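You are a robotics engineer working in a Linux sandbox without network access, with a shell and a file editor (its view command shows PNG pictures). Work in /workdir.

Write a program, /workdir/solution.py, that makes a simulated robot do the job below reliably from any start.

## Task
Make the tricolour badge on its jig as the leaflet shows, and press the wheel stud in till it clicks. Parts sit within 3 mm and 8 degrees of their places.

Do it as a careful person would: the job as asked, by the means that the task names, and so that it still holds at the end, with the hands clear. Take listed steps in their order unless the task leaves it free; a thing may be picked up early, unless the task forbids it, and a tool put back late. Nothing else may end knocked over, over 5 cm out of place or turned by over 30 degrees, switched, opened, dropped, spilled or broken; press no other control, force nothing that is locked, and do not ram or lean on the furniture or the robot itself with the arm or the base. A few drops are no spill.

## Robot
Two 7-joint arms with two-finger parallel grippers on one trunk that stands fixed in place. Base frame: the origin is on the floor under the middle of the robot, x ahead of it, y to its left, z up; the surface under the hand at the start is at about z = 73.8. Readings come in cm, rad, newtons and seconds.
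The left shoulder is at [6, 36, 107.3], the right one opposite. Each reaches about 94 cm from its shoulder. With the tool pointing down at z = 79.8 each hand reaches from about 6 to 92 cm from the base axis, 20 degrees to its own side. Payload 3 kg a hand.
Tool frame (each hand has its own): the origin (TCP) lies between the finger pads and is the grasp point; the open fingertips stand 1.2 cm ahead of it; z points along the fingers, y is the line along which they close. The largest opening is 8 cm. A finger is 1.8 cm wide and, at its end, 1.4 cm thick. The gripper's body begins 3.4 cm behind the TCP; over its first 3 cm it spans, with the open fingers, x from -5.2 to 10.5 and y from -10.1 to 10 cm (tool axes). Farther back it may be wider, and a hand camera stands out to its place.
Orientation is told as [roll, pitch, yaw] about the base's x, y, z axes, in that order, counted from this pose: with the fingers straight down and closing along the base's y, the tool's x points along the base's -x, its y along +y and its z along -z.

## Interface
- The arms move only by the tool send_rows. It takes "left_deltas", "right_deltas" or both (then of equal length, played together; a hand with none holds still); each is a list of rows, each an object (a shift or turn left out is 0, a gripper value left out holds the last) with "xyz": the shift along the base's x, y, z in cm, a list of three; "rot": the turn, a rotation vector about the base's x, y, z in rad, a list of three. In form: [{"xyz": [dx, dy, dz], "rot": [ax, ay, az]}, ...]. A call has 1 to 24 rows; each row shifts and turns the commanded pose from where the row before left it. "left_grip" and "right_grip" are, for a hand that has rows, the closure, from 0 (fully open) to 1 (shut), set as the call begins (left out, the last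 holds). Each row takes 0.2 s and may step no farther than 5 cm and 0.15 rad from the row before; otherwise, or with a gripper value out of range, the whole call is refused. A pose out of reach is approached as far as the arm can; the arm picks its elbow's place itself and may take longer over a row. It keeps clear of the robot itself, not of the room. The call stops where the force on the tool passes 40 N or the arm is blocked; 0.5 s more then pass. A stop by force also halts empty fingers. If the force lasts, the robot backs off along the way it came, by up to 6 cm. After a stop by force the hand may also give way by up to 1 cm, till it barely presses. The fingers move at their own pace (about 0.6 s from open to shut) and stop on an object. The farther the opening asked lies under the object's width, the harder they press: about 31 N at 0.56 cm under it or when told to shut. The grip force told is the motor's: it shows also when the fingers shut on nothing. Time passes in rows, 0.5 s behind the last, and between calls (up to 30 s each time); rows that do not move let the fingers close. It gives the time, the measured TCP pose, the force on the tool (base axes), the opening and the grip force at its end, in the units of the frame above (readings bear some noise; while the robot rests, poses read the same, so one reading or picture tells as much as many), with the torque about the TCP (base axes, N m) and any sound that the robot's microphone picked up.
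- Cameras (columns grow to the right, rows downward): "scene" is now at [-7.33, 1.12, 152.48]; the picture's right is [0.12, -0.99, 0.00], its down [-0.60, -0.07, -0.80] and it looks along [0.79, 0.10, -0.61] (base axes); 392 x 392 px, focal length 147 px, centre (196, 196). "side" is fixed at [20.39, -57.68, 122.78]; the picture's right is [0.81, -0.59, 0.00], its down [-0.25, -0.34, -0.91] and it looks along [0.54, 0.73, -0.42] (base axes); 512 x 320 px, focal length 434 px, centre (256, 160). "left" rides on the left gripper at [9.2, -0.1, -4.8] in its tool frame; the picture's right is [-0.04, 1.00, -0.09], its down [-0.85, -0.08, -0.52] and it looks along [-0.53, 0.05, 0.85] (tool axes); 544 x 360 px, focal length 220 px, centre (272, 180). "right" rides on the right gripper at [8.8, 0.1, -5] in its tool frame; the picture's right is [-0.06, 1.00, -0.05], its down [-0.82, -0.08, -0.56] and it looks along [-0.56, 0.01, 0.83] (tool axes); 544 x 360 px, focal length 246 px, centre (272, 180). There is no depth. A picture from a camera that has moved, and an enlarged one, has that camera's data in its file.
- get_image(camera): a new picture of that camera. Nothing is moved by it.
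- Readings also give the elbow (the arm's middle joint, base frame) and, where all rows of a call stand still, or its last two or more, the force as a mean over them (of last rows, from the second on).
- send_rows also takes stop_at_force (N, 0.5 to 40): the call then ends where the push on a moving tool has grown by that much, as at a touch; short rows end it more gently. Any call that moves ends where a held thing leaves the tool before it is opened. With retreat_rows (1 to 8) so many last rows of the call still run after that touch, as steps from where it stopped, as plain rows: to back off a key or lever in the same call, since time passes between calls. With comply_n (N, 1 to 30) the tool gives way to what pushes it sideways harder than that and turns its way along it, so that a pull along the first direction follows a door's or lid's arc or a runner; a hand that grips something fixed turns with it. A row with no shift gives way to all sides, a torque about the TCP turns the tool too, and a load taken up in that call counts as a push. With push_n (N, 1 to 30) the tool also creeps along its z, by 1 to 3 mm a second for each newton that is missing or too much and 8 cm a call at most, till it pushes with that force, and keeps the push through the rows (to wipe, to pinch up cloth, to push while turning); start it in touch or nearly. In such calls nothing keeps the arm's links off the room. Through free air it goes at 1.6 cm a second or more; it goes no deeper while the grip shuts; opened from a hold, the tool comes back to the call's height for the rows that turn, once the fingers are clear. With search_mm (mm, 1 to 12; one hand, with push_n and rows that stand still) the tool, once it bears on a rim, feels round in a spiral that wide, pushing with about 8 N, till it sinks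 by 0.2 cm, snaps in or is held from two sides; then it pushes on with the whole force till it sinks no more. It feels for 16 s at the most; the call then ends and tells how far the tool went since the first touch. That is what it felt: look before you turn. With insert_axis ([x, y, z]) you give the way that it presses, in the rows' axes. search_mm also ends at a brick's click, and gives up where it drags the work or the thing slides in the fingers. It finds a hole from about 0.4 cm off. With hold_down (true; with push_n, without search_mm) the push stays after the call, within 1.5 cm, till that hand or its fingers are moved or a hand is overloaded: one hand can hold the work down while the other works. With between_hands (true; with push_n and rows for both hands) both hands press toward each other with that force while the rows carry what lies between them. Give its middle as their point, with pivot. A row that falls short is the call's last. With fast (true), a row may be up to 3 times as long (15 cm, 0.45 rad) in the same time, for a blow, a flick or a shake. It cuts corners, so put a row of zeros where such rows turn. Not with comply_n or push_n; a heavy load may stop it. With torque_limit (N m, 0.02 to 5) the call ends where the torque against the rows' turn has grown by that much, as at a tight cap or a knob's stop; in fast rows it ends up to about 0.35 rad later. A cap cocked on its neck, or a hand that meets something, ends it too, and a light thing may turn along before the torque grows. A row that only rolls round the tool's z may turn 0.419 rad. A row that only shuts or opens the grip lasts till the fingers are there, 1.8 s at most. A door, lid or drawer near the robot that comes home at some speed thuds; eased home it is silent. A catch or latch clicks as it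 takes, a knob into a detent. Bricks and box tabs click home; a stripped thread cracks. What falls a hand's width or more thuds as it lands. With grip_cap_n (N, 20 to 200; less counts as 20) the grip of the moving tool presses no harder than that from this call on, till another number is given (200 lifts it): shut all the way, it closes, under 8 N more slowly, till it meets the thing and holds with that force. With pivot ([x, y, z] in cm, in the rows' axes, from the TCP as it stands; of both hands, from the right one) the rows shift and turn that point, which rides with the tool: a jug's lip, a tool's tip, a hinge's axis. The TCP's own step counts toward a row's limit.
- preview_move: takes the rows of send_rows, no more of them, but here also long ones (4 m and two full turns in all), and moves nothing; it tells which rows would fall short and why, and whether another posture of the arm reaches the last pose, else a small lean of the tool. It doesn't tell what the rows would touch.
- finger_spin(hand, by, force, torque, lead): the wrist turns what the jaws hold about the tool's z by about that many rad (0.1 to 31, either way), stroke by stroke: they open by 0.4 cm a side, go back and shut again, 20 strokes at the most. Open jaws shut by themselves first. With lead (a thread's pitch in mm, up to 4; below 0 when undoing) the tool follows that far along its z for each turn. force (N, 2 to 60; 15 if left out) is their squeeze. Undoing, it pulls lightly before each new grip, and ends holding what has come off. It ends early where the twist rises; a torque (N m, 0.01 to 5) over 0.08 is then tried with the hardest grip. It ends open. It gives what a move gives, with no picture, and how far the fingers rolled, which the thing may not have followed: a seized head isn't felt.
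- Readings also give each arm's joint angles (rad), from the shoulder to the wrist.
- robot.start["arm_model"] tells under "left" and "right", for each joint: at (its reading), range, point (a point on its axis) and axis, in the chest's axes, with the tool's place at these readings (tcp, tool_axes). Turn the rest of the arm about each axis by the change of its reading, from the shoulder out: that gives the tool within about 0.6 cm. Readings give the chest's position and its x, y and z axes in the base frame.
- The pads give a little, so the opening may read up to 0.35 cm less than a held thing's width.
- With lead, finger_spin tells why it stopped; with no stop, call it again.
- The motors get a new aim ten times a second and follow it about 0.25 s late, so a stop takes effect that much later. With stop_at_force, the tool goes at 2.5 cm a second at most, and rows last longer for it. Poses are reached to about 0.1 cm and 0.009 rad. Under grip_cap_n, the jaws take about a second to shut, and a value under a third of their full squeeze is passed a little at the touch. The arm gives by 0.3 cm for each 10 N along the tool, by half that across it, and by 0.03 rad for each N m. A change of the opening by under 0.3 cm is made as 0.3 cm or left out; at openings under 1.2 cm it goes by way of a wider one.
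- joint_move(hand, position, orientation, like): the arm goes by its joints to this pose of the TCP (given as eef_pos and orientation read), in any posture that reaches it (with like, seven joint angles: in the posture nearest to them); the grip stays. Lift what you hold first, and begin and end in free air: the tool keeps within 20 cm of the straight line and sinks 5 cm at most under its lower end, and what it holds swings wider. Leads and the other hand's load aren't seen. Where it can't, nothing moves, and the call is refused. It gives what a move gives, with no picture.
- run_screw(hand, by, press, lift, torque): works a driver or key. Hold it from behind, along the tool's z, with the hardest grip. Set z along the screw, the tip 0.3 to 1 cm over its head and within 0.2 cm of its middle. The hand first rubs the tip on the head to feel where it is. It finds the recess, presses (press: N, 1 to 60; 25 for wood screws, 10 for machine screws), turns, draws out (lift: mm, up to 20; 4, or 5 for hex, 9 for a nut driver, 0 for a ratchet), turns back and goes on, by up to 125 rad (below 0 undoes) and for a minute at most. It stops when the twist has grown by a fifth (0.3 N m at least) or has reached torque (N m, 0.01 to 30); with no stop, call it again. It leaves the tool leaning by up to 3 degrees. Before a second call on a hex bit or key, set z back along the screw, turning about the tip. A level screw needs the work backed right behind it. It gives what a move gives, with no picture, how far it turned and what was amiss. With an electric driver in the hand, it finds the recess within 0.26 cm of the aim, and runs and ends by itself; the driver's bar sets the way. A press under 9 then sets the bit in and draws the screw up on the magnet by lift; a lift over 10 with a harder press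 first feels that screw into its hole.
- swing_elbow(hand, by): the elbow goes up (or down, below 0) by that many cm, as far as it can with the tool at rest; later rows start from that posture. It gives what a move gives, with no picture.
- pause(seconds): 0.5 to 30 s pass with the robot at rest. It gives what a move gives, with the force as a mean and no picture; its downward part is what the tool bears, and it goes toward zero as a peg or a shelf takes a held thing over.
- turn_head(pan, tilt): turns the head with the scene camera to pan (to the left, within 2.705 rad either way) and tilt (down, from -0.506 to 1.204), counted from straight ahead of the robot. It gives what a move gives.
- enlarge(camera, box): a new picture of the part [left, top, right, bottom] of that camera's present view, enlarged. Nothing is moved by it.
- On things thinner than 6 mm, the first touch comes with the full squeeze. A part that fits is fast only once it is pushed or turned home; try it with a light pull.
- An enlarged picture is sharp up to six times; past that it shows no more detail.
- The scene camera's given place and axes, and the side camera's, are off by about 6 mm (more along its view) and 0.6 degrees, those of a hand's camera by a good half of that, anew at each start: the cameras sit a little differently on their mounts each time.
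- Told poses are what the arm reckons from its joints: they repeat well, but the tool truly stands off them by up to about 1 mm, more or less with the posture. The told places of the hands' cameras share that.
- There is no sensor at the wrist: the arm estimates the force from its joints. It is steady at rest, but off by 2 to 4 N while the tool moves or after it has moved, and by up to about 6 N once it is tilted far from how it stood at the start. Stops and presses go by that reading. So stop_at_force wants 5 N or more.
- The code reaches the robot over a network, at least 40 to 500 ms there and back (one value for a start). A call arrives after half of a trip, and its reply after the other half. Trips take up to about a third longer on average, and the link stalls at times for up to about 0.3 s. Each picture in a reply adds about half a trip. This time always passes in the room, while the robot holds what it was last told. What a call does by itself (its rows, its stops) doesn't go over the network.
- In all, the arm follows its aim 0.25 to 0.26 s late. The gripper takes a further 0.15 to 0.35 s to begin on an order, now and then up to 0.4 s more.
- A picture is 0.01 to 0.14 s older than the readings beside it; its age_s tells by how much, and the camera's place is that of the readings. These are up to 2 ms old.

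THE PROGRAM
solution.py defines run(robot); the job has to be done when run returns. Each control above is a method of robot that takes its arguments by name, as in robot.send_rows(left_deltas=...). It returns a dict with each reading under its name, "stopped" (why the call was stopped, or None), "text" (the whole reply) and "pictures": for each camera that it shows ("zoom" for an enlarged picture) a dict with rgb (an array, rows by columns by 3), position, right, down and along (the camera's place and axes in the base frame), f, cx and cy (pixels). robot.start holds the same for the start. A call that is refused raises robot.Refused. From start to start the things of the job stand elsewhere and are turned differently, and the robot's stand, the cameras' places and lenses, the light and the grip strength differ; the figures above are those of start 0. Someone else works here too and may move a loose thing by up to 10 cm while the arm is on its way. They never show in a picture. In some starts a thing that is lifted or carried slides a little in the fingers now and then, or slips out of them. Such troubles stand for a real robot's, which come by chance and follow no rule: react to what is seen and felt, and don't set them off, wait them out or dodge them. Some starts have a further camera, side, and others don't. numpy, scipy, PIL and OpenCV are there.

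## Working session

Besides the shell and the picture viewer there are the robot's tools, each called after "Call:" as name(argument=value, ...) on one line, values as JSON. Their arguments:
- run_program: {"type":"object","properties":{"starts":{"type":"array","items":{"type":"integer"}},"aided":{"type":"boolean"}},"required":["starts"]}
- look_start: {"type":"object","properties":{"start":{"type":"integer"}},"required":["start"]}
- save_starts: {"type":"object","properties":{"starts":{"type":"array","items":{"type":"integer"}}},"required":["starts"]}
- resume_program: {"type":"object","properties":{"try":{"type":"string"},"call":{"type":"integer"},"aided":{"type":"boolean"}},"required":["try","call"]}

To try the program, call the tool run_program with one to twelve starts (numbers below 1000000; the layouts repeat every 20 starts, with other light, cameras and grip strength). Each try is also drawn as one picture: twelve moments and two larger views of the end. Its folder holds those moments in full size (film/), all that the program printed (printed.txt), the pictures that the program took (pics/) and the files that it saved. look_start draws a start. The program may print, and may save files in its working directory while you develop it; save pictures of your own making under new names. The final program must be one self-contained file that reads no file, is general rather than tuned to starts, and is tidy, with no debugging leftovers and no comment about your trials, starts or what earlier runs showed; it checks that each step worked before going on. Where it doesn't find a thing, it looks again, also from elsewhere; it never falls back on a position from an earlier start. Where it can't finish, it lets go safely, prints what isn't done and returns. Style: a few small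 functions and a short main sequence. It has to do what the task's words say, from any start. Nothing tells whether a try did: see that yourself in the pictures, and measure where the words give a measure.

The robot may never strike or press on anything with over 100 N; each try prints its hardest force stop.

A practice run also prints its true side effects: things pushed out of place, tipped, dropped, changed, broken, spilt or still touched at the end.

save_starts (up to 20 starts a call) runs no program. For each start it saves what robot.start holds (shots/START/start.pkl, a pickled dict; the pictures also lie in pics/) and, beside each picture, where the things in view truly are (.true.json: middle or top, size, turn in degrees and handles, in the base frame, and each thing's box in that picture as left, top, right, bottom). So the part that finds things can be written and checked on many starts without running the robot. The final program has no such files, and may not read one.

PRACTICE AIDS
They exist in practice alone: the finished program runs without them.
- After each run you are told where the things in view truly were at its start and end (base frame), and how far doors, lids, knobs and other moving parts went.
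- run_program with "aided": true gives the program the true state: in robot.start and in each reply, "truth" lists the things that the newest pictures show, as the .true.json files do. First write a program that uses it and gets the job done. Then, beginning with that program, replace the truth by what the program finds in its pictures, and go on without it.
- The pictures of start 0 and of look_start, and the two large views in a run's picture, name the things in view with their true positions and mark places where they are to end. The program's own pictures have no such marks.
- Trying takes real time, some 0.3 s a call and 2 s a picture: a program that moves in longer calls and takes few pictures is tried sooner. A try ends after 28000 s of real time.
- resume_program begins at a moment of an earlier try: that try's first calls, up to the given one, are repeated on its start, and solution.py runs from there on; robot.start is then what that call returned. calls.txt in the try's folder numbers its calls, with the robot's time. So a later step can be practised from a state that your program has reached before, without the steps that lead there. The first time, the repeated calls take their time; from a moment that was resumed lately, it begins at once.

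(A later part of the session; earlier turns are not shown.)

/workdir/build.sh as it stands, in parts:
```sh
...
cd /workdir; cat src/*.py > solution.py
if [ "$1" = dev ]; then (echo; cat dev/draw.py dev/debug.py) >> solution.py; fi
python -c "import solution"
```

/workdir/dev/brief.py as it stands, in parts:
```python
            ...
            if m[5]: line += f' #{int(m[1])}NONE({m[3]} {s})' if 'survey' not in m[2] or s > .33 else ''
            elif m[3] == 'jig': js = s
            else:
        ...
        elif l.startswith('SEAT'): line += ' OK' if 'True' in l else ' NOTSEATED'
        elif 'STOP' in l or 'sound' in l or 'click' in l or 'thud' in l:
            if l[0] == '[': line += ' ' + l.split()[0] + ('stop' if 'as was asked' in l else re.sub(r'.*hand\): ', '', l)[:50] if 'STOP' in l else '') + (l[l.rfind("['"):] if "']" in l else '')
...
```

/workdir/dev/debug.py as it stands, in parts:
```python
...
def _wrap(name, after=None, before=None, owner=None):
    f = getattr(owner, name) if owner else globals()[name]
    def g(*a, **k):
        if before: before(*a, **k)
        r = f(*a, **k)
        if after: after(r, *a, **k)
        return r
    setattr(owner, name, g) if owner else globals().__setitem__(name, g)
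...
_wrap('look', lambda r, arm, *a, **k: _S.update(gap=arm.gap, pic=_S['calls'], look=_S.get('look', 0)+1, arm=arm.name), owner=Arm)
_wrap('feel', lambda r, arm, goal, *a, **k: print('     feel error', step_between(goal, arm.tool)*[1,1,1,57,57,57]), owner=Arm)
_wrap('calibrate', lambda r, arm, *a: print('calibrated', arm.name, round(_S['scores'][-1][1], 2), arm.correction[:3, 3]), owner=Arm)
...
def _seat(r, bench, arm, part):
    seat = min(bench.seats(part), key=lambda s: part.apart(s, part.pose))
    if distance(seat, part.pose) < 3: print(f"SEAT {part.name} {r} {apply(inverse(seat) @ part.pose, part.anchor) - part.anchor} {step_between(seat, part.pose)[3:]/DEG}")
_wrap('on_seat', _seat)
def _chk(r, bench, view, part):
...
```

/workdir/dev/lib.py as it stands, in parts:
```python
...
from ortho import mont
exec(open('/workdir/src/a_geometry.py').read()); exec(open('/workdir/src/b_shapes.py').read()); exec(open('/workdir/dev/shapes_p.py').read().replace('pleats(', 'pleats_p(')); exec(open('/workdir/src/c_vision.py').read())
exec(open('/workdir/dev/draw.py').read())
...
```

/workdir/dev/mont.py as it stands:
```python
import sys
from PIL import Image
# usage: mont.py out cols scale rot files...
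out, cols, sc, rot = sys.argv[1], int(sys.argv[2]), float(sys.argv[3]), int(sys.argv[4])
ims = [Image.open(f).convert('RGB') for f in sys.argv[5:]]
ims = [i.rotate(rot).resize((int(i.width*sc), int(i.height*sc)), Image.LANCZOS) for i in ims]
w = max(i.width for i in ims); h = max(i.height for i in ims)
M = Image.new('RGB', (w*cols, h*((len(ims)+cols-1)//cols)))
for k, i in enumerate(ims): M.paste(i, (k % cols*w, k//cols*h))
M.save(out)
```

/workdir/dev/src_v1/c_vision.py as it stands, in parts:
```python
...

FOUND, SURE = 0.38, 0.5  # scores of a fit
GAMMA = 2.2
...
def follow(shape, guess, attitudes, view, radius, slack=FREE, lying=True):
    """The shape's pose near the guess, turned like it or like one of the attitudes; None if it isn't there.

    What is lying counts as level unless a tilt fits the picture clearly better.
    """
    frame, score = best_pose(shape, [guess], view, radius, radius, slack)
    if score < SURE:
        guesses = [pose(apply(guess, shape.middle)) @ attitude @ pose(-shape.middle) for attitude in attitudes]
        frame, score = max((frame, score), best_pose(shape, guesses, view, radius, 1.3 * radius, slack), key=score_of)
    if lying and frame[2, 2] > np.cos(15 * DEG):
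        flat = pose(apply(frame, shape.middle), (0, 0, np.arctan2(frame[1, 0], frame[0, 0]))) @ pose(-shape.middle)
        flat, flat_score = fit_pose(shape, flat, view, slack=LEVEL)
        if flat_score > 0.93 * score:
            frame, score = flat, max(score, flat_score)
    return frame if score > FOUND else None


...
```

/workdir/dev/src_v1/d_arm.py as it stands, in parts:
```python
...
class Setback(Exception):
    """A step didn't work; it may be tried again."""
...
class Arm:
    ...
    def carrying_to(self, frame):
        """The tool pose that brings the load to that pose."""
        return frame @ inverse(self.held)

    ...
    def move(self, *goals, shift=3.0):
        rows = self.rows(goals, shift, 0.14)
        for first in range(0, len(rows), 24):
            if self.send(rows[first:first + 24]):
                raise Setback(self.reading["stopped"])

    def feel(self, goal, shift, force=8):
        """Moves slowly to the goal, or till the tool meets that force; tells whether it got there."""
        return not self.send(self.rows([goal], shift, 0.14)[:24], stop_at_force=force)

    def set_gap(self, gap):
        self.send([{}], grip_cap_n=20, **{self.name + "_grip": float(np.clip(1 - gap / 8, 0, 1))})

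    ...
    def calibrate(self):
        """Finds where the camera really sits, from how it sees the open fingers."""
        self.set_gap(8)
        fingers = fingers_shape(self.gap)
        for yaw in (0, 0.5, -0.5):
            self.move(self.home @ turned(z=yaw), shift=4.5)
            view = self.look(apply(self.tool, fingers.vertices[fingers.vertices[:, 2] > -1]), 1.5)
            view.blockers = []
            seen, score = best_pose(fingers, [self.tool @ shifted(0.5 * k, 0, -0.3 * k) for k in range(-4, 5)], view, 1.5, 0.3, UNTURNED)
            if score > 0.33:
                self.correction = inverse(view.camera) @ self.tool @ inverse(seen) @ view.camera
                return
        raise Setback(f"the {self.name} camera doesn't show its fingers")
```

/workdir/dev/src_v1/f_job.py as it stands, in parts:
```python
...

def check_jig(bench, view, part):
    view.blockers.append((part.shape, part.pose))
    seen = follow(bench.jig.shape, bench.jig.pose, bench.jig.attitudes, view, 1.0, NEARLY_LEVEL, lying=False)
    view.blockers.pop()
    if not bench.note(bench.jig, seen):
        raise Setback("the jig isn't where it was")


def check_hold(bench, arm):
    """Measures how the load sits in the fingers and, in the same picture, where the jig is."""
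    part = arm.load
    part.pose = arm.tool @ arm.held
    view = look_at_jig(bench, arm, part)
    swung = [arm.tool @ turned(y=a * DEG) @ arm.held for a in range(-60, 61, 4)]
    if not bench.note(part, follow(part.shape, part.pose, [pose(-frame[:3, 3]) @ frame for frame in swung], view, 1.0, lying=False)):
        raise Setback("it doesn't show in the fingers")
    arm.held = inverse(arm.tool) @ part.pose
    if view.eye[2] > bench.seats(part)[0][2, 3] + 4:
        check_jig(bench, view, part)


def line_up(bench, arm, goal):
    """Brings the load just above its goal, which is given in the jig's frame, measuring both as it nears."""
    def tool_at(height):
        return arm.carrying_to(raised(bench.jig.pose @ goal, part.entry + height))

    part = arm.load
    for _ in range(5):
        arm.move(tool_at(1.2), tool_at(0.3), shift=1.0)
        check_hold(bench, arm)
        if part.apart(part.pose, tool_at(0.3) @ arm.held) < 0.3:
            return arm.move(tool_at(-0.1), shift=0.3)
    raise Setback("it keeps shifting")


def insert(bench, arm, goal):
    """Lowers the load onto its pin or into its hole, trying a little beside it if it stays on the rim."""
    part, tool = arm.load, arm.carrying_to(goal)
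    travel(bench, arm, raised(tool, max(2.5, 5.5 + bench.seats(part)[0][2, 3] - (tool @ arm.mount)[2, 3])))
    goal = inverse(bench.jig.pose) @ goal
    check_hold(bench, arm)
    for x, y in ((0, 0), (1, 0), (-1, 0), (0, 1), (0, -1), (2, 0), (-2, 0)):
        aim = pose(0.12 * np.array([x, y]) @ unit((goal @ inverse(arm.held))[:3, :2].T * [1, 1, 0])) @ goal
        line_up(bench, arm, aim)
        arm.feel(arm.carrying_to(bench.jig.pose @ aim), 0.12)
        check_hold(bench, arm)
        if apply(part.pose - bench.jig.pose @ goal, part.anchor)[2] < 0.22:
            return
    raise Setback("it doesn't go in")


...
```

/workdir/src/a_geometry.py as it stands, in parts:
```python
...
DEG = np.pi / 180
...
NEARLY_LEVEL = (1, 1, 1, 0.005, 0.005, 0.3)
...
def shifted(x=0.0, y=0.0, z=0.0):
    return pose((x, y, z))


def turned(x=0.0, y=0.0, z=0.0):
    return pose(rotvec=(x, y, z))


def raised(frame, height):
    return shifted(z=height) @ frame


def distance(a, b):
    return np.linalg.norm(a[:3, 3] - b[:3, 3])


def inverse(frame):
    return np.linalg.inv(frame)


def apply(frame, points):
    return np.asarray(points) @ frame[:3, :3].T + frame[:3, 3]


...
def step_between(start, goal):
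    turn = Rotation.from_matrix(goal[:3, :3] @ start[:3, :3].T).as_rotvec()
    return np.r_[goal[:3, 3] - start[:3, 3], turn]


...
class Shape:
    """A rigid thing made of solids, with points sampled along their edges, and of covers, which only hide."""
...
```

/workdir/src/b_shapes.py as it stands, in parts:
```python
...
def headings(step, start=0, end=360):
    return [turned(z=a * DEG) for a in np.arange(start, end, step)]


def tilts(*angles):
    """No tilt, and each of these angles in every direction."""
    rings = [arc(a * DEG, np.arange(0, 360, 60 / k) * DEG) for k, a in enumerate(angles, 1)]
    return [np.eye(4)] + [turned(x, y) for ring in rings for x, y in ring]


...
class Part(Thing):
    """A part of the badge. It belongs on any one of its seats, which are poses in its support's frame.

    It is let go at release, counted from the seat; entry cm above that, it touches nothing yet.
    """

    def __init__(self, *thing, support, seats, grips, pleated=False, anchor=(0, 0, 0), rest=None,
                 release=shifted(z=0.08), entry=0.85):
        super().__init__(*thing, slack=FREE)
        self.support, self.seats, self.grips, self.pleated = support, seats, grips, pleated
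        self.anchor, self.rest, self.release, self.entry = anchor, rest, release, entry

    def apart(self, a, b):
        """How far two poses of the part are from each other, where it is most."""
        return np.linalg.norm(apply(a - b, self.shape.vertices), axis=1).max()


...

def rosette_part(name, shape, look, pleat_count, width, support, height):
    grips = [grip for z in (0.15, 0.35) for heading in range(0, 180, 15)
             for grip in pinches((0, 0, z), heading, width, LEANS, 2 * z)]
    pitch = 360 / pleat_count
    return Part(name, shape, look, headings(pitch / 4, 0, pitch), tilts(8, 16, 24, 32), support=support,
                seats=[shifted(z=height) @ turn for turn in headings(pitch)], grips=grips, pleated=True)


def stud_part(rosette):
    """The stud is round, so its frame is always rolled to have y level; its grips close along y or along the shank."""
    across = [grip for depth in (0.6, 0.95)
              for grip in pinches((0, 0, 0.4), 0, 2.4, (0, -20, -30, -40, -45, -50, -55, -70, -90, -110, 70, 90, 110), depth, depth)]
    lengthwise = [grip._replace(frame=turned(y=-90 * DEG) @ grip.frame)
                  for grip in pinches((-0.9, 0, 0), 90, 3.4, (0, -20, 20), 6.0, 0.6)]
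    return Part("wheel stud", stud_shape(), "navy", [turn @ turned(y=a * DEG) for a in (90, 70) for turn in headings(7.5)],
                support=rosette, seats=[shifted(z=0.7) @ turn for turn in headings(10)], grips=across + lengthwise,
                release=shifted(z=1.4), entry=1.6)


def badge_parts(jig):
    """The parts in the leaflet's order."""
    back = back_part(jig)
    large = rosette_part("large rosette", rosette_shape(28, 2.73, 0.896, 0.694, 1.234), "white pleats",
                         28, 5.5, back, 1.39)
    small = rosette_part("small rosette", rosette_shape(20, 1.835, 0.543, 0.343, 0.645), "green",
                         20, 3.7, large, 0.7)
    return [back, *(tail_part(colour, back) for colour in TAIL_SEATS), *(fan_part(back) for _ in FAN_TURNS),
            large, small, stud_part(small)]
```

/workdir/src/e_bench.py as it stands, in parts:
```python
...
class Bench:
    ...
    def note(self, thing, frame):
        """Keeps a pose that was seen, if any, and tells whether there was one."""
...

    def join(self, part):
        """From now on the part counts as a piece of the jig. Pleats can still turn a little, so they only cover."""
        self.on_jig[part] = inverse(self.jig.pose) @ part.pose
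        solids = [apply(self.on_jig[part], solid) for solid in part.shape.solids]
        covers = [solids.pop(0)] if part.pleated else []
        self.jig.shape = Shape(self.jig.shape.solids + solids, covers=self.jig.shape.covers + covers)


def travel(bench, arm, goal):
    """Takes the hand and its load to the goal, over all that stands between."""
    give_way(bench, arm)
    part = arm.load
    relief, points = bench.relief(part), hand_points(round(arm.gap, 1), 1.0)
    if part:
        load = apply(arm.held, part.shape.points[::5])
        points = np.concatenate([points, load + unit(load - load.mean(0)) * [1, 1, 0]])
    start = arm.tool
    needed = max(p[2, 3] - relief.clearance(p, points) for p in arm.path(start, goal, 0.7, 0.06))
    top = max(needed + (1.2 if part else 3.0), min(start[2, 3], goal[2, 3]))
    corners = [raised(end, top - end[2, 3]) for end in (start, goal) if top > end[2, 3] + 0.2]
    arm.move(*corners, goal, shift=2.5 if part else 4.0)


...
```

View /tmp/m.png

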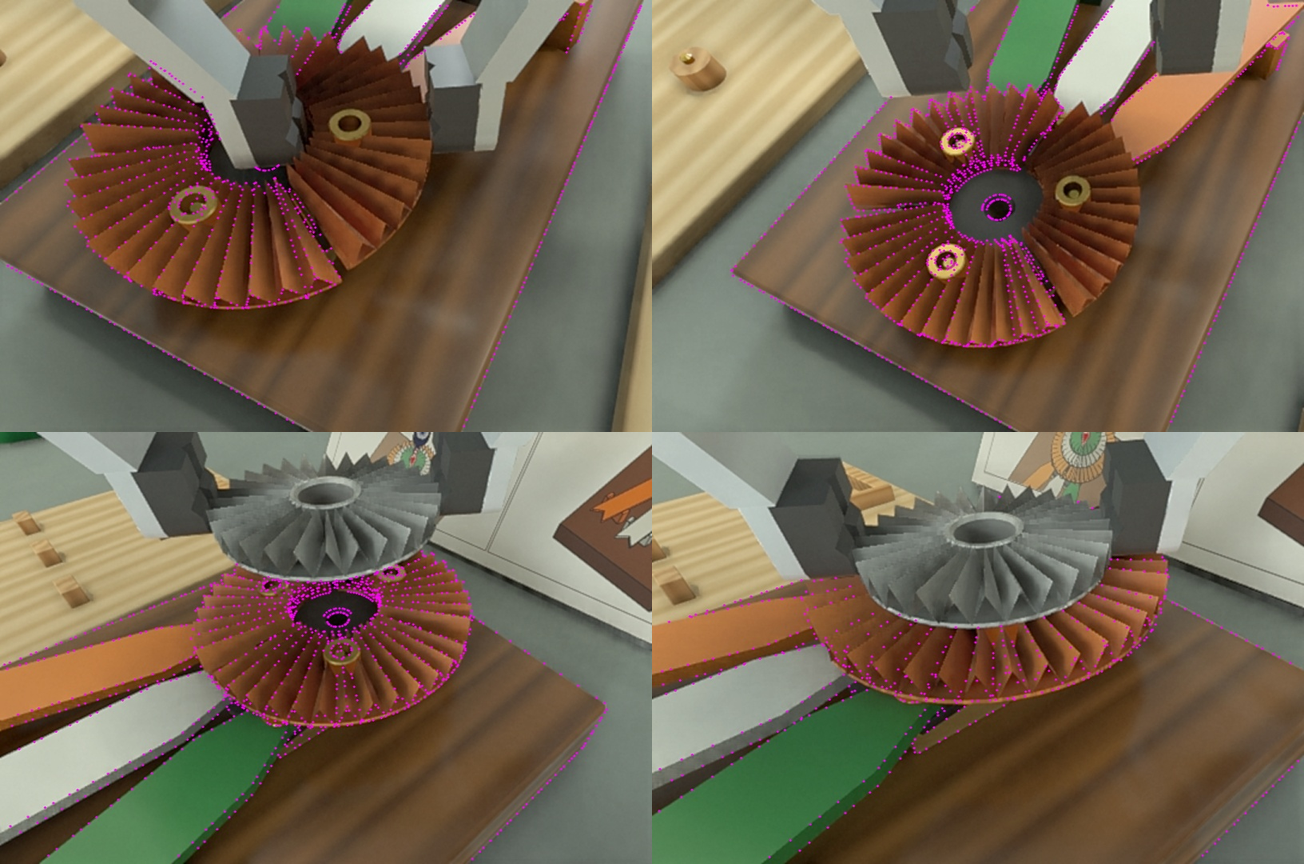

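```bash
cd /workdir && python - <<'EOF'
def sub(p, *pairs):
    s=open(p).read()
    for a,b in pairs:
        assert s.count(a)==1, (p, a, s.count(a))
        s=s.replace(a,b)
    open(p,'w').write(s)
open('dev/sub.py','w').write('''def sub(p, *pairs):
    s=open(p).read()
    for a,b in pairs:
        assert s.count(a)==1, (p, a, s.count(a))
        s=s.replace(a,b)
    open(p,'w').write(s)
def cut(p, a, b, new):
    s=open(p).read(); i=s.index(a); j=s.index(b, i) if b else len(s)
    open(p,'w').write(s[:i]+new+s[j:])
''')
exec(open('dev/sub.py').read())
sub('src/b_shapes.py',
('''    It is let go at release, counted from the seat; entry cm above that, it touches nothing yet.
''','''    It is let go at release, counted from the seat; entry cm above that, it touches nothing yet. Its anchor
    is the point that goes onto a pin or into a hole, and its host the loose rosette, if any, that has the hole.
'''),
('pleated=False, anchor=(0, 0, 0), rest=None,','pleated=False, anchor=(0, 0, 0), host=None, rest=None,'),
('self.anchor, self.rest, self.release, self.entry = anchor, rest, release, entry','self.anchor, self.host, self.rest, self.release, self.entry = anchor, host, rest, release, entry'),
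('def rosette_part(name, shape, look, pleat_count, width, support, height):','def rosette_part(name, shape, look, pleat_count, width, back, height, host=None):'),
('tilts(8, 16, 24, 32), support=support,','tilts(8, 16, 24, 32), support=back,'),
('grips=grips, pleated=True)','grips=grips, pleated=True, host=host)'),
('def stud_part(rosette):','def stud_part(back, rosette):'),
('''support=rosette, seats=[shifted(z=0.7) @ turn for turn in headings(10)], grips=across + lengthwise,
                release''','''support=back, seats=[shifted(z=2.79) @ turn for turn in headings(10)], grips=across + lengthwise,
                host=rosette, release'''),
('20, 3.7, large, 0.7)','20, 3.7, back, 2.09, large)'),
('stud_part(small)]','stud_part(back, small)]'))
sub('src/c_vision.py', ('    return frame if score > FOUND else None','    return frame if score > (CONFIRMED if distance(frame, guess) < 0.25 else FOUND) else None'),
('FOUND, SURE = 0.38, 0.5 ','CONFIRMED, FOUND, SURE = 0.33, 0.38, 0.5 '))
sub('src/d_arm.py', ('if score > 0.33:','if score > CONFIRMED:'),
('''    def set_gap(self, gap):''','''    def creep(self, goal, height):
        """Feels its way down to the goal from that height, in stages that each make up for the last one's miss."""
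        return all(self.feel(raised(goal, z), 0.12) for z in np.linspace(height, 0, 2 + int(height / 0.25)))

    def set_gap(self, gap):'''))
cut('src/e_bench.py','    def join(self','\n\ndef travel','''    def join(self, part):
        """From now on the part counts as a piece of the jig. Pleated parts keep some play, so they only cover it."""
        self.on_jig[part] = inverse(self.jig.pose) @ part.pose
        solids, covers = list(self.jig.shape.solids), list(self.jig.shape.covers)
        (covers if part.pleated else solids).extend(apply(self.on_jig[part], solid) for solid in part.shape.solids)
        self.jig.shape = Shape(solids, covers=covers)

    def play(self, part):
        """The shift from the badge's axis to the hole in the part's host."""
        return shifted(*(part.host.pose - part.support.pose)[:2, 3]) if part.host else np.eye(4)
''')
sub('src/f_job.py',
('''    view.blockers.pop()
    if not bench.note(bench.jig, seen):
        raise Setback("the jig isn't where it was")
''','''    if not bench.note(bench.jig, seen):
        raise Setback("the jig isn't where it was")
    if part.host:
        bench.note(part.host, follow(part.host.shape, part.host.pose, part.host.outlines, view, 0.5, NEARLY_LEVEL, lying=False))
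'''),
('''def check_jig(bench, view, part):
''','''def check_jig(bench, view, part):
    """Measures the jig behind the part, and the part's host."""
'''),
('''    swung = [arm.tool @ turned(y=a * DEG) @ arm.held for a in range(-60, 61, 4)]
''','''    swung = [arm.tool @ turned(y=a * DEG) @ arm.held @ turn for a in range(-40, 41, 4) for turn in headings(4, -8, 9)]
'''),
('raised(bench.jig.pose @ goal, part.entry + height))','raised(bench.play(part) @ bench.jig.pose @ goal, part.entry + height))'),
('            return arm.move(tool_at(-0.1), shift=0.3)','            return tool_at(-part.entry)'),
('''measuring both as it nears."""''','''measuring both as it nears.

    Returns the tool's pose for the goal.
    """'''),
('''        line_up(bench, arm, aim)
        arm.feel(arm.carrying_to(bench.jig.pose @ aim), 0.12)
        check_hold(bench, arm)
        if apply(part.pose - bench.jig.pose @ goal, part.anchor)[2] < 0.22:
            return
''','''        arm.creep(line_up(bench, arm, aim), part.entry)
        check_hold(bench, arm)
        if apply(part.pose - bench.jig.pose @ goal, part.anchor)[2] < 0.22:
            if part.host:
                arm.creep(arm.carrying_to(bench.jig.pose @ goal), 0)
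            return
'''))
sub('dev/debug.py', ("_wrap('feel', lambda r, arm, goal, *a, **k: print('     feel error', step_between(goal, arm.tool)*[1,1,1,57,57,57]), owner=Arm)",
"_wrap('feel', lambda r, arm, goal, *a, **k: print('     feel error', step_between(goal, arm.tool)*[1,1,1,57,57,57], repr(arm.reading['text']) if len(a) > 1 else ''), owner=Arm)"),
("""{step_between(seat, part.pose)[3:]/DEG}")
_wrap('check_jig'""","""{step_between(seat, part.pose)[3:]/DEG} {(part.host.pose - part.support.pose)[:3, 3] if part.host else ''}")
_wrap('check_jig'"""))
sub('dev/brief.py', ("elif m[3] == 'jig': js = s","elif 'check_jig' in m[2]: js = s if m[3] == 'jig' else f'{js}h{s}'"))
EOF
./build.sh dev
```

```text
(no output)
```

Call:
run_program(starts=[22,24], aided=true)

```text
start 22: the program ran to its end; ended at 401 s after 305 calls; force stops 0; side effects: none; picture: runs/011_start22/film.png
truly, at the start (base frame, cm): badge back middle [83.3, 26.1, 74.4], turned -84.0 degrees; badge tail middle [67.1, 12.0, 75.3], turned 97.0 degrees; badge tail middle [67.0, 21.8, 75.3], turned -92.0 degrees; badge tail middle [67.0, 16.9, 75.3], turned -81.0 degrees; pleated fan middle [66.6, -15.8, 75.5], turned -96.0 degrees; pleated fan middle [73.4, -16.5, 75.5], turned -96.0 degrees; pleated fan middle [80.1, -17.3, 75.5], turned -136.0 degrees; large rosette middle [62.2, -29.3, 74.9], turned -127.0 degrees; small rosette middle [73.9, -26.2, 75.3], turned -96.0 degrees; wheel stud middle [62.2, -18.7, 74.5], turned -147.0 degrees; tail board middle [71.7, 16.9, 74.2], turned -90.0 degrees; rosette board middle [73.0, -21.3, 75.2], turned -96.0 degrees; badge jig middle [70.7, -0.5, 75.5], turned -96.0 degrees
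truly, at the end (base frame, cm): badge back middle [75.2, -1.0, 77.2], turned -96.0 degrees; badge tail middle [68.7, 2.8, 77.2], turned -111.0 degrees; badge tail middle [67.7, -0.2, 77.2], turned -96.0 degrees; badge tail middle [68.0, -3.3, 77.2], turned -82.0 degrees; pleated fan middle [78.3, -1.3, 77.9], turned -93.0 degrees; pleated fan middle [74.8, 1.1, 77.9], turned 24.0 degrees; pleated fan middle [74.4, -3.0, 77.9], turned 141.0 degrees; large rosette middle [75.9, -1.1, 78.3], turned -121.0 degrees; small rosette middle [75.9, -1.1, 79.0], turned -97.0 degrees; wheel stud middle [75.8, -1.0, 78.8], turned -87.0 degrees
force: [-6.9, -4.0, 23.8]\nright_ft_torque: [-0.04, 0.32, 0.06]\nright_finger_gap: 0.0\nright_grasp_force: 33.2\nright_joint angles: [0.26, 1.134, 0.368, 0.986, -0.386, 1.073, -0.435]\nright_elbow: [35.99, -24.88, 113.7]\nright joints allow a turn about the tool's z of: [2.793, -3.316]\nchest position: [-0.07, -0.03, 107.31]\nchest axes: [[1.0, 0.0, 0.0008], [0.0, 1.0, 0.0001], [-0.0008, -0.0001, 1.0]]\nhead pan, tilt: [-0.136, 0.777]"
  #130 press/on_seat wheel stud: [0.61] [75.85 -1.04 79.72] tilt 0.0 yaw 95.8 d [0.   0.02 0.03]
  #131 on_seat/check_jig jig: [0.66] [75.85 -0.98 76.88] tilt 0.3 yaw -5.9 d [ 0.01  0.03 -0.02]
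  #132 on_seat/check_jig small rosette: [0.42 0.41] [75.87 -1.07 78.97] tilt 0.3 yaw -7.1 d [-0.08  0.13 -0.  ]
     rel [-0.   -0.01  0.05] [-0.18  0.2   0.05] [ 0.01 -0.05  2.09]
SEAT wheel stud True [-0.01  0.    0.05] [-0.18  0.2   0.05]
     [299] t=390.8 right 1 rows {'grip_cap_n': 20, 'right_grip': 1.0} -> [75.81 -1.02 84.73] F [0.1, -1.8, 0.3] gap 0.0  
     [301] t=394.9 right 12 rows {'stop_at_force': 38} -> [75.93 -1.01 81.78] F [-9.0, -2.8, 24.0] gap 0.0  
     feel error [ 0.08  0.03  1.41  0.1  -0.06  0.22] "time: 394.9\nleft_eef_pos: [44.03, 39.58, 107.28]\nleft_orientation: [0.001, -0.004, 0.005]\nleft_ft_force: [-1.0, -0.7, 0.2]\nleft_ft_torque: [0.11, 0.05, 0.08]\nleft_finger_gap: 3.0\nleft_grasp_force: 0.0\nleft_joint angles: [0.023, -0.515, -0.108, 2.576, -0.061, 1.077, -0.037]\nleft_elbow: [-2.39, 37.11, 138.8]\nright_eef_pos: [75.93, -1.01, 81.78]\nright_orientation: [0.0, -0.002, 1.051]\nright_ft_force: [-9.0, -2.8, 24.0]\nright_ft_torque: [-0.39, 0.22, 0.11]\nright_finger_gap: 0.0\nright_grasp_force: 32.9\nright_joint angles: [0.264, 1.141, 0.365, 0.967, -0.374, 1.087, -0.45]\nright_elbow: [36.08, -24.8, 113.42]\nright joints allow a turn about the tool's z of: [2.793, -3.316]\nchest position: [-0.09, -0.02, 107.31]\nchest axes: [[1.0, 0.0, 0.0008], [0.0, 1.0, 0.0001], [-0.0008, -0.0001, 1.0]]\nhead pan, tilt: [-0.134, 0.777]"
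  #133 press/on_seat wheel stud: [0.63] [75.85 -1.02 79.73] tilt 0.0 yaw 91.5 d [-0.01  0.01  0.05]
  #134 on_seat/check_jig jig: [0.69] [75.84 -0.97 76.9 ] tilt 0.2 yaw -5.9 d [-0.01  0.01  0.01]
  #135 on_seat/check_jig small rosette: [0.43 0.42] [75.87 -1.05 78.97] tilt 0.2 yaw -7.1 d [-0.08  0.14 -0.01]
     rel [ 0.   -0.    0.04] [-0.08  0.18  0.1 ] [ 0.02 -0.03  2.08]
SEAT wheel stud True [-0.   -0.    0.04] [-0.08  0.18  0.1 ]
Not done: the stud hasn't clicked in.
real 542 cpu 50

start 24: the program ran to its end; ended at 604 s after 410 calls; force stops 0; side effects: none; picture: runs/011_start24/film.png
truly, at the start (base frame, cm): badge back middle [75.9, 34.5, 76.5], turned 42.0 degrees; badge tail middle [61.9, 25.2, 76.8], turned -83.0 degrees; badge tail middle [64.3, 35.1, 76.8], turned -105.0 degrees; badge tail middle [63.0, 29.6, 76.8], turned -109.0 degrees; pleated fan middle [62.4, -8.4, 77.0], turned -74.0 degrees; pleated fan middle [68.9, -6.5, 77.0], turned -74.0 degrees; pleated fan middle [75.5, -4.7, 77.0], turned -74.0 degrees; large rosette middle [58.9, -20.2, 75.5], turned 84.0 degrees; small rosette middle [70.1, -17.7, 76.4], turned -23.0 degrees; wheel stud middle [80.3, -19.6, 76.0], turned 162.0 degrees; tail board middle [67.3, 29.3, 75.7], turned -100.0 degrees; rosette board middle [70.4, -11.1, 76.7], turned -74.0 degrees; badge jig middle [67.3, 8.7, 77.0], turned -83.0 degrees; flag middle [73.1, 62.9, 76.7], its own corners [[70.8, 55.1, 75.3], [67.1, 64.6, 74.9], [67.2, 71.1, 74.9], [82.9, 60.1, 75.0]], 36% lying open
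truly, at the end (base frame, cm): badge back middle [71.8, 9.3, 78.7], turned -83.0 degrees; badge tail middle [64.6, 11.5, 78.7], turned -96.0 degrees; badge tail middle [64.3, 8.3, 78.7], turned -82.0 degrees; badge tail middle [65.3, 5.4, 78.7], turned -69.0 degrees; pleated fan middle [71.0, 11.3, 79.4], turned 36.0 degrees; pleated fan middle [74.9, 9.8, 79.4], turned -80.0 degrees; pleated fan middle [71.6, 7.2, 79.4], turned 156.0 degrees; large rosette middle [72.6, 9.4, 79.8], turned 136.0 degrees; small rosette middle [72.5, 9.4, 80.5], turned 140.0 degrees; wheel stud middle [72.5, 9.4, 80.3], turned -137.0 degrees; tail board middle [67.3, 29.3, 75.7], turned -100.0 degrees; white t-shirt middle [76.7, -46.3, 78.7], its own corners (two of the hem, then the upper outer ends) [[76.3, -40.1, 75.4], [77.1, -46.4, 75.4], [67.6, -50.8, 75.3], [84.2, -41.0, 75.3]], the middle of its top edge [76.9, -55.4, 75.6], 19% lying open
right_ft_force: [0.3, -2.3, 2.6]\nright_ft_torque: [0.26, 0.1, -0.2]\nright_finger_gap: 2.88\nright_grasp_force: 0.1\nright_joint angles: [0.504, -0.606, -0.546, 2.569, -0.337, 1.127, 0.188]\nright_elbow: [-2.6, -45.6, 137.3]\nleft joints allow a turn about the tool's z of: [4.887, -1.571]\nchest position: [-0.07, 0.0, 107.3]\nchest axes: [[1.0, 0.0, 0.0008], [0.0, 1.0, 0.0001], [-0.0008, -0.0001, 1.0]]\nhead pan, tilt: [0.124, 0.798]"
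  #140 press/on_seat wheel stud: [0.57] [72.45  9.51 81.18] tilt 0.0 yaw 148.8 d [0.03 0.04 0.17]
  #141 on_seat/check_jig jig: [0.54] [72.4   9.49 78.21] tilt 0.7 yaw 7.6 d [ 0.    0.02 -0.01]
  #142 on_seat/check_jig small rosette: [0.28 0.54] [72.48  9.48 80.34] tilt 0.0 yaw -3.1 d [ 0.1  -0.02  0.03]
     rel [0.03 0.01 0.18] [ 0.71  0.09 -0.8 ] [0.05 0.02 2.12]
SEAT wheel stud True [-0.01 -0.03  0.18] [ 0.71  0.09 -0.8 ]
     [404] t=592.6 left 1 rows {'grip_cap_n': 20, 'left_grip': 1.0} -> [72.52  9.54 86.14] F [0.9, 0.3, -1.3] gap 0.0  
     [406] t=597.0 left 13 rows {'stop_at_force': 38} -> [72.48  9.43 83.07] F [-8.9, 2.7, 28.0] gap 0.0  ['heard: snap']
     feel error [ 0.03 -0.08  1.36 -0.07 -0.11 -0.09] "time: 597.0\nleft_eef_pos: [72.48, 9.43, 83.07]\nleft_orientation: [-0.002, -0.001, 0.522]\nleft_ft_force: [-8.9, 2.7, 28.0]\nleft_ft_torque: [0.06, 0.05, 0.32]\nleft_finger_gap: 0.0\nleft_grasp_force: 22.4\nleft_joint angles: [1.126, 1.236, -1.115, 1.41, 1.14, 1.204, 0.398]\nleft_elbow: [26.09, 11.21, 114.2]\nright_eef_pos: [43.9, -39.64, 107.29]\nright_orientation: [-0.004, -0.004, 0.002]\nright_ft_force: [1.6, -1.9, 2.3]\nright_ft_torque: [0.25, 0.19, -0.16]\nright_finger_gap: 2.88\nright_grasp_force: 0.1\nright_joint angles: [0.504, -0.606, -0.546, 2.569, -0.337, 1.127, 0.188]\nright_elbow: [-2.6, -45.6, 137.3]\nleft joints allow a turn about the tool's z of: [4.887, -1.571]\nchest position: [-0.08, -0.01, 107.3]\nchest axes: [[1.0, 0.0, 0.0009], [0.0, 1.0, 0.0001], [-0.0009, -0.0001, 1.0]]\nhead pan, tilt: [0.124, 0.798]\nheard: snap"
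  #143 press/on_seat wheel stud: [0.62] [72.51  9.49 81.07] tilt 0.0 yaw 142.8 d [0.08 0.   0.06]
  #144 on_seat/check_jig jig: [0.51] [72.44  9.47 78.23] tilt 0.7 yaw 7.6 d [ 0.04 -0.02  0.02]
  #145 on_seat/check_jig small rosette: [0.29 0.56] [72.56  9.48 80.34] tilt 0.0 yaw 15.0 d [0.14 0.   0.02]
     rel [0.05 0.01 0.05] [ 0.73  0.05 -0.84] [0.09 0.04 2.11]
SEAT wheel stud True [-0.03 -0.04  0.05] [ 0.73  0.05 -0.84]
Not done: the stud hasn't clicked in.
real 639 cpu 81
```

```bash
cd /workdir && sed -i "s/'thud' in l:/'thud' in l or 'heard' in l:/; s/elif 'STOP' in l or/elif l.startswith('feel error'): pass\n        elif 'STOP' in l or/" dev/brief.py && python dev/brief.py 011; grep -h "stop_at_force': [23]" runs/011*/printed.txt | cut -c1-250;  grep -h "feel error" runs/011_start22/printed.txt | cut -c1-60 | sed -n 1,24p
```

```text
== 011_start22
 cal0.48 cal0.39 #1:0.71
[31] back left c0.85 #17:0.62 i(-.05,-.01,.15|1,0|j.59) S(.02,-.04,.02|0,-0|j.81) OK
[53] green tail left c0.00 #26:0.63 i(-.02,.04,.06|5,0|j.65) S(.08,.06,-.04|0,0|j.64) OK
[75] white tail left c0.02 #35:0.71 i(.01,.01,.09|5,0|j.7) S(.06,-.02,.07|3,-0|j.6) OK pv pv
PLAN none orange tail
[99] orange tail left c4.46 #44:0.8 pv
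[105] orange tail right c1.52 #45:0.75 i(-.01,-.01,.07|5,-0|j.55) S(-.00,-.02,.09|0,-1|j.6) OK
[127] fan right c1.24 #54:0.66 i(.05,-.06,.04|0,-0|j.59) S(.07,.00,-.08|0,-1|j.47) OK
[149] fan right c1.55 #63:0.69 i(-.03,.17,.17|0,0|j.53) S(-.05,.05,.00|0,-1|j.49) OK
[171] fan right c1.67 #72:0.72 i(.00,.07,.23|0,1|j.54) S(.01,.08,.17|0,0|j.46) OK
[193] large rosette right c0.82 #81:0.7 i(.08,.05,.03|1,0|j.56) S(-.05,-.10,.05|0,1|j.6) OK
[215] small rosette right c0.80 #90:0.67 i(-.03,-.08,.31|0,-0|j.56h.59) i(-.09,-.16,.36|0,-0|j.54h.59) i(-.13,-.05,.14|0,-0|j.57h.59) S(.09,-.21,-.02|0,-0|j.6h.6) OK
[257] wheel stud right c3.72 #118:0.64 S(-.01,-.02,.17|0,0|j.68h.51) OK [287]['heard: snap'] S(-.04,-.02,.05|0,0|j.65h.43) OK S(-.00,-.01,.05|0,0|j.66h.42) OK S(.00,-.00,.04|0,0|j.69h.43) OK
Not done: the stud hasn't clicked in.
real 542 cpu 50
== 011_start24
 cal0.4 cal0.46 #1:0.64
[29] back left c1.64 #15:0.62 i(.01,-.04,.09|1,-0|j.68) S(.02,-.04,.01|0,-0|j.65) OK
[51] green tail left c0.66 #24:0.69 i(.05,.02,.07|5,-0|j.6) S(.08,.02,.01|0,-0|j.58) OK
[73] white tail left c0.10 #33:0.64 i(-.03,.01,.11|5,0|j.66) S(-.02,.01,.10|0,0|j.62) OK
[95] orange tail left c0.05 #42:0.65 i(-.03,-.00,.13|5,0|j.62) S(-.04,.00,.04|0,0|j.58) OK
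[117] fan left c0.65 #51:0.69 i(.06,-.01,.07|0,0|j.62) S(.04,.00,-.01|0,0|j.55) OK
[139] fan left c0.71 #60:0.69 i(.01,.02,.19|0,0|j.6) S(.02,.02,-.03|0,0|j.59) OK
[162] fan right c1.86 #69:0.69 i(.01,-.02,.10|1,-0|j.67) S(-.01,-.01,-.01|0,0|j.53) OK
[185] large rosette left c0.79 #78:0.71 [193]the held thing left the tool; the commanded pose i !! the held thing left the tool; the commanded pose i #79NONE(large rosette 0.21) #80:0.68
[201] large rosette left c0.91 #81:0.76 i(-.04,-.03,.06|0,0|j.66) S(-.11,.08,.05|1,0|j.69) OK
[224] small rosette right c1.20 #90:0.7 i(-.06,-.04,.07|0,-0|j.62h.61) S(-.09,-.01,.03|0,0|j.58h.63) OK
PLAN none wheel stud
[248] wheel stud right c5.76 #103:0.73
[261] wheel stud left c3.31 #104:0.75 #110:0.39 S(1.12,-.86,-.58|74,2|j.48h.39) NOTSEATED
PLAN none wheel stud
PLAN none wheel stud !! no hand can get at it #113NONE(wheel stud 0.36) #114NONE(wheel stud 0.05) #115NONE(wheel stud 0.13) #116NONE(wheel stud 0.24) #117NONE(wheel stud 0.23) #118NONE(wheel stud 0.37) #119NONE(wheel stud 0.25) #120NONE(wheel stud 0.24) #121NONE(wheel stud 0.22) !! the wheel stud is nowhere to be seen #122NONE(wheel stud 0.32) #123NONE(wheel stud 0.07) #124NONE(wheel stud 0.12) #125NONE(wheel stud 0.27) #126NONE(wheel stud 0.17) #127:0.4
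PLAN none wheel stud
PLAN none wheel stud !! no hand can get at it #128NONE(wheel stud 0.36) #129NONE(wheel stud 0.06) #130NONE(wheel stud 0.1) #131NONE(wheel stud 0.26) #132NONE(wheel stud 0.15) #133:0.4 S(-.03,-.05,.58|4,-1|j.57h.51) OK [392]stop S(.04,-.05,.50|5,-1|j.56h.53) OK S(.03,.01,.18|1,-1|j.54h.54) OK [406]['heard: snap'] S(.05,.01,.05|1,-1|j.51h.56) OK
Not done: the stud hasn't clicked in.
real 639 cpu 81
     [287] t=376.3 right 13 rows {'stop_at_force': 28} -> [75.87 -0.94 81.78] F [-6.0, 0.3, 21.9] gap 0.0  ['heard: snap']
     [294] t=385.8 right 12 rows {'stop_at_force': 34} -> [75.88 -0.99 81.78] F [-6.9, -4.0, 23.8] gap 0.0  
     [301] t=394.9 right 12 rows {'stop_at_force': 38} -> [75.93 -1.01 81.78] F [-9.0, -2.8, 24.0] gap 0.0  
     [392] t=577.6 left 16 rows {'stop_at_force': 28} -> [72.62  9.45 83.59] F [2.9, 0.4, 1.9] gap 0.0 STOP stopped in row 16 (left hand): the force on the tool changed by as much as was asked; the commanded pose now l 
     [399] t=587.4 left 15 rows {'stop_at_force': 34} -> [72.72  9.36 83.55] F [-3.3, 0.8, 30.4] gap 0.0  
     [406] t=597.0 left 13 rows {'stop_at_force': 38} -> [72.48  9.43 83.07] F [-8.9, 2.7, 28.0] gap 0.0  ['heard: snap']
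     feel error [-0.01  0.02 -0.01 -0.08 -0.04 -0.11] 
     feel error [ 0.03  0.03 -0.   -0.09 -0.07  0.33] 
     feel error [-0.06  0.04  0.01 -0.08 -0.01 -0.24] 
     feel error [ 0.07 -0.    0.05 -0.08 -0.01 -0.24] 
     feel error [-0.03  0.02 -0.06 -0.04  0.44  0.27] 
     feel error [-0.03  0.02  0.07  0.41 -0.18  0.3 ] 
     feel error [ 0.05  0.09 -0.06  0.32  0.17 -0.05] 
     feel error [ 0.05 -0.01  0.08 -0.03  0.16  0.28] 
     feel error [-0.02  0.02 -0.03 -0.03  0.16  0.28] 
     feel error [-0.04  0.01  0.03 -0.2  -0.27 -0.21] 
     feel error [-0.02  0.   -0.04  0.48  0.23 -0.28] 
     feel error [-0.04  0.02 -0.01 -0.08 -0.25  0.29] 
     feel error [ 0.04 -0.01 -0.01 -0.11  0.17  0.2 ] 
     feel error [-0.    0.02  0.01  0.19  0.15 -0.35] 
     feel error [-0.01  0.01 -0.   -0.33  0.15  0.09] 
     feel error [ 0.01 -0.    0.02  0.14 -0.36  0.05] 
     feel error [-0.    0.02 -0.02  0.13  0.1   0.17] 
     feel error [ 0.01 -0.   -0.    0.12  0.05  0.17] 
     feel error [ 0.   -0.    0.06  0.16 -0.37  0.08] 
     feel error [-0.03  0.04 -0.02  0.05  0.12 -0.14] 
     feel error [-0.04 -0.05  0.02 -0.01 -0.4   0.42] 
     feel error [ 0.   -0.01  0.03  0.05  0.12 -0.14] 
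     feel error [ 0.02 -0.01  0.02  0.05  0.12 -0.03] 
     feel error [-0.01 -0.   -0.03  0.05  0.12 -0.03] 
```

View /workdir/runs/011_start24/film.png

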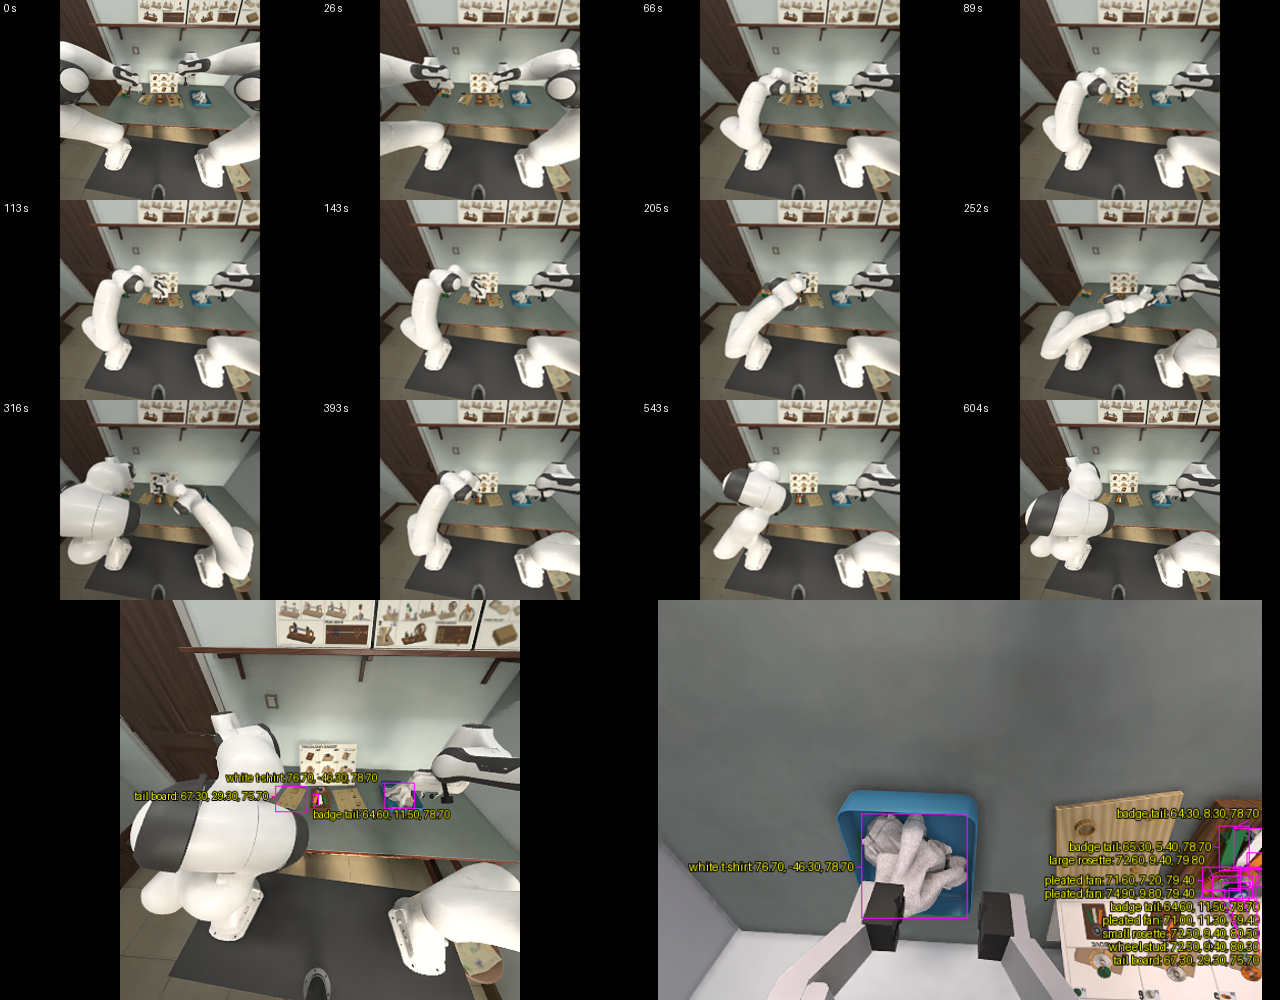

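```bash
cd /workdir && d=runs/011_start24; python dev/mont.py /tmp/m.png 3 0.6 0 $d/o104.jpg $d/o105.jpg $d/o108.jpg $d/o109.jpg $d/o110.jpg $d/o113.jpg $d/o127.jpg $d/o134.jpg $d/o140.jpg; grep -A45 "#104" $d/printed.txt | cut -c1-170 | grep -v "t="; grep "PLAN.*stud" runs/011*/printed.txt | cut -c1-230
```

```text
  #104 move_part/pick wheel stud: [0.75] [47.4  -0.91 75.93] tilt 89.9v yaw 35.5 d [-0.28 -0.18 -0.21]
     feel error [-0.01  0.1  -0.02 -0.15  0.01  0.05] 
  #105 insert/check_hold wheel stud: [0.87] [72.51  9.51 87.96] tilt 0.4 yaw -51.6 d [ 0.03  0.02 -0.05]
  #106 check_hold/check_jig jig: [0.58] [72.18  9.38 78.38] tilt 0.3 yaw 7.8 d [-0.18 -0.09  0.  ]
  #107 check_hold/check_jig small rosette: [0.57] [72.26  9.32 80.38] tilt 0.3 yaw 7.9 d [ 0.08 -0.03 -0.09]
     rel [0.29 0.15 6.79] [ 0.21 -0.05 -0.54] [ 0.05 -0.02  2.  ]
  #108 line_up/check_hold wheel stud: [0.79] [72.25  9.32 84.44] tilt 0.3 yaw -53.7 d [-0.01 -0.01 -0.05]
     feel error [-0.03  0.02 -0.02  0.07 -0.02 -0.03] 
     feel error [ 0.06  0.02 -0.01 -0.39 -0.07 -0.1 ] 
     feel error [-0.06 -0.01  0.01  0.05  0.02  0.45] 
     feel error [ 0.04 -0.04  0.02  0.07 -0.02 -0.08] 
     feel error [ 0.03 -0.05  0.02  0.07 -0.02 -0.08] 
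     feel error [-0.    0.06 -0.03  0.09  0.05 -0.07] 
     feel error [-0.    0.05 -0.04  0.09  0.05 -0.07] 
     feel error [-0.   -0.11  0.05 -0.39 -0.07  0.02] 
  #109 insert/check_hold wheel stud: [0.64] [72.34  9.1  82.73] tilt 0.2 yaw -52.2 d [ 0.06 -0.1   0.11]
     feel error [ 0.    0.04 -0.   -0.21 -0.06 -0.1 ] 
     feel error [-0.02  0.01 -0.    0.32  0.1  -0.07] 
  #110 move_part/on_seat wheel stud: [0.36 0.39] [72.78  8.99 81.27] tilt 73.9 yaw -36.8 d [ 0.56 -0.35  0.1 ]
  #111 on_seat/check_jig jig: [0.02 0.48] [71.43  9.52 79.06] tilt 0.0 yaw 17.0 d [-0.75  0.14  0.69]
  #112 on_seat/check_jig small rosette: [0.21 0.39] [72.49  9.22 80.42] tilt 0.0 yaw 14.6 d [ 1.07 -0.27 -0.73]
     rel [ 1.12 -0.86 -0.58] [39.35 62.5   1.66] [ 1.03 -0.26  1.36]
SEAT wheel stud False [ 1.38  0.31 -0.58] [39.35 62.5   1.66]
PLAN none wheel stud
PLAN none wheel stud
wheel stud: no hand can get at it; trying again
  #113 turns_up_seated/find wheel stud: [0.26 0.36] NONE [73.49  9.44 81.54] tilt 75.3 yaw -175.3 d [0.71 0.45 0.27]
  #114 find/spot wheel stud: [0.04 0.05] NONE [ 61.67 -35.21  78.62] tilt 78.5v yaw -52.2 d [-1.6  -0.13  0.75]
  #115 find/spot wheel stud: [0.04 0.13] NONE [ 81.58 -55.86  79.78] tilt 87.8 yaw 71.3 d [-0.9   2.72  1.91]
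  #116 find/spot wheel stud: [0.13 0.24] NONE [ 66.29 -47.08  78.1 ] tilt 88.1 yaw 85.6 d [1.1  0.45 0.53]
  #117 find/spot wheel stud: [0.06 0.23] NONE [ 72.34 -42.89  77.04] tilt 87.9v yaw 113.8 d [ 2.59 -3.23 -0.83]
  #118 turns_up_seated/find wheel stud: [0.22 0.37] NONE [73.81  8.45 80.62] tilt 70.2 yaw 152.4 d [ 1.03 -0.54 -0.65]
  #119 find/spot wheel stud: [0.21 0.25] NONE [ 67.48 -48.63  76.4 ] tilt 86.2 yaw 63.3 d [ 1.78 -0.41 -1.16]
runs/011_start22/printed.txt:PLAN [257] wheel stud right cost 3.72 grip [-0.67  0.    1.07] w 2.4 c 3.20 pick [ 60.37 -18.41  75.32  -0.11  -0.78   3.  ] place [75.89 -1.7  82.18  0.78  0.06  1.64] real 428
runs/011_start24/printed.txt:PLAN none wheel stud
runs/011_start24/printed.txt:PLAN [248] wheel stud right cost 5.76 grip [-0.95  0.    0.4 ] w 2.4 c 5.45 pick [ 80.25 -20.81  76.77   0.01  -0.     1.33] place [47.89 -1.12 77.13 -0.    0.    2.09] real 327
runs/011_start24/printed.txt:PLAN [261] wheel stud left cost 3.31 grip [-0.67  0.    1.07] w 2.4 c 3.20 pick [48.21 -1.66 76.82  0.68  0.39 -1.05] place [72.    9.95 83.64 -0.62 -0.47 -0.92] real 347
runs/011_start24/printed.txt:PLAN none wheel stud
runs/011_start24/printed.txt:PLAN none wheel stud
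runs/011_start24/printed.txt:PLAN none wheel stud
runs/011_start24/printed.txt:PLAN none wheel stud
```

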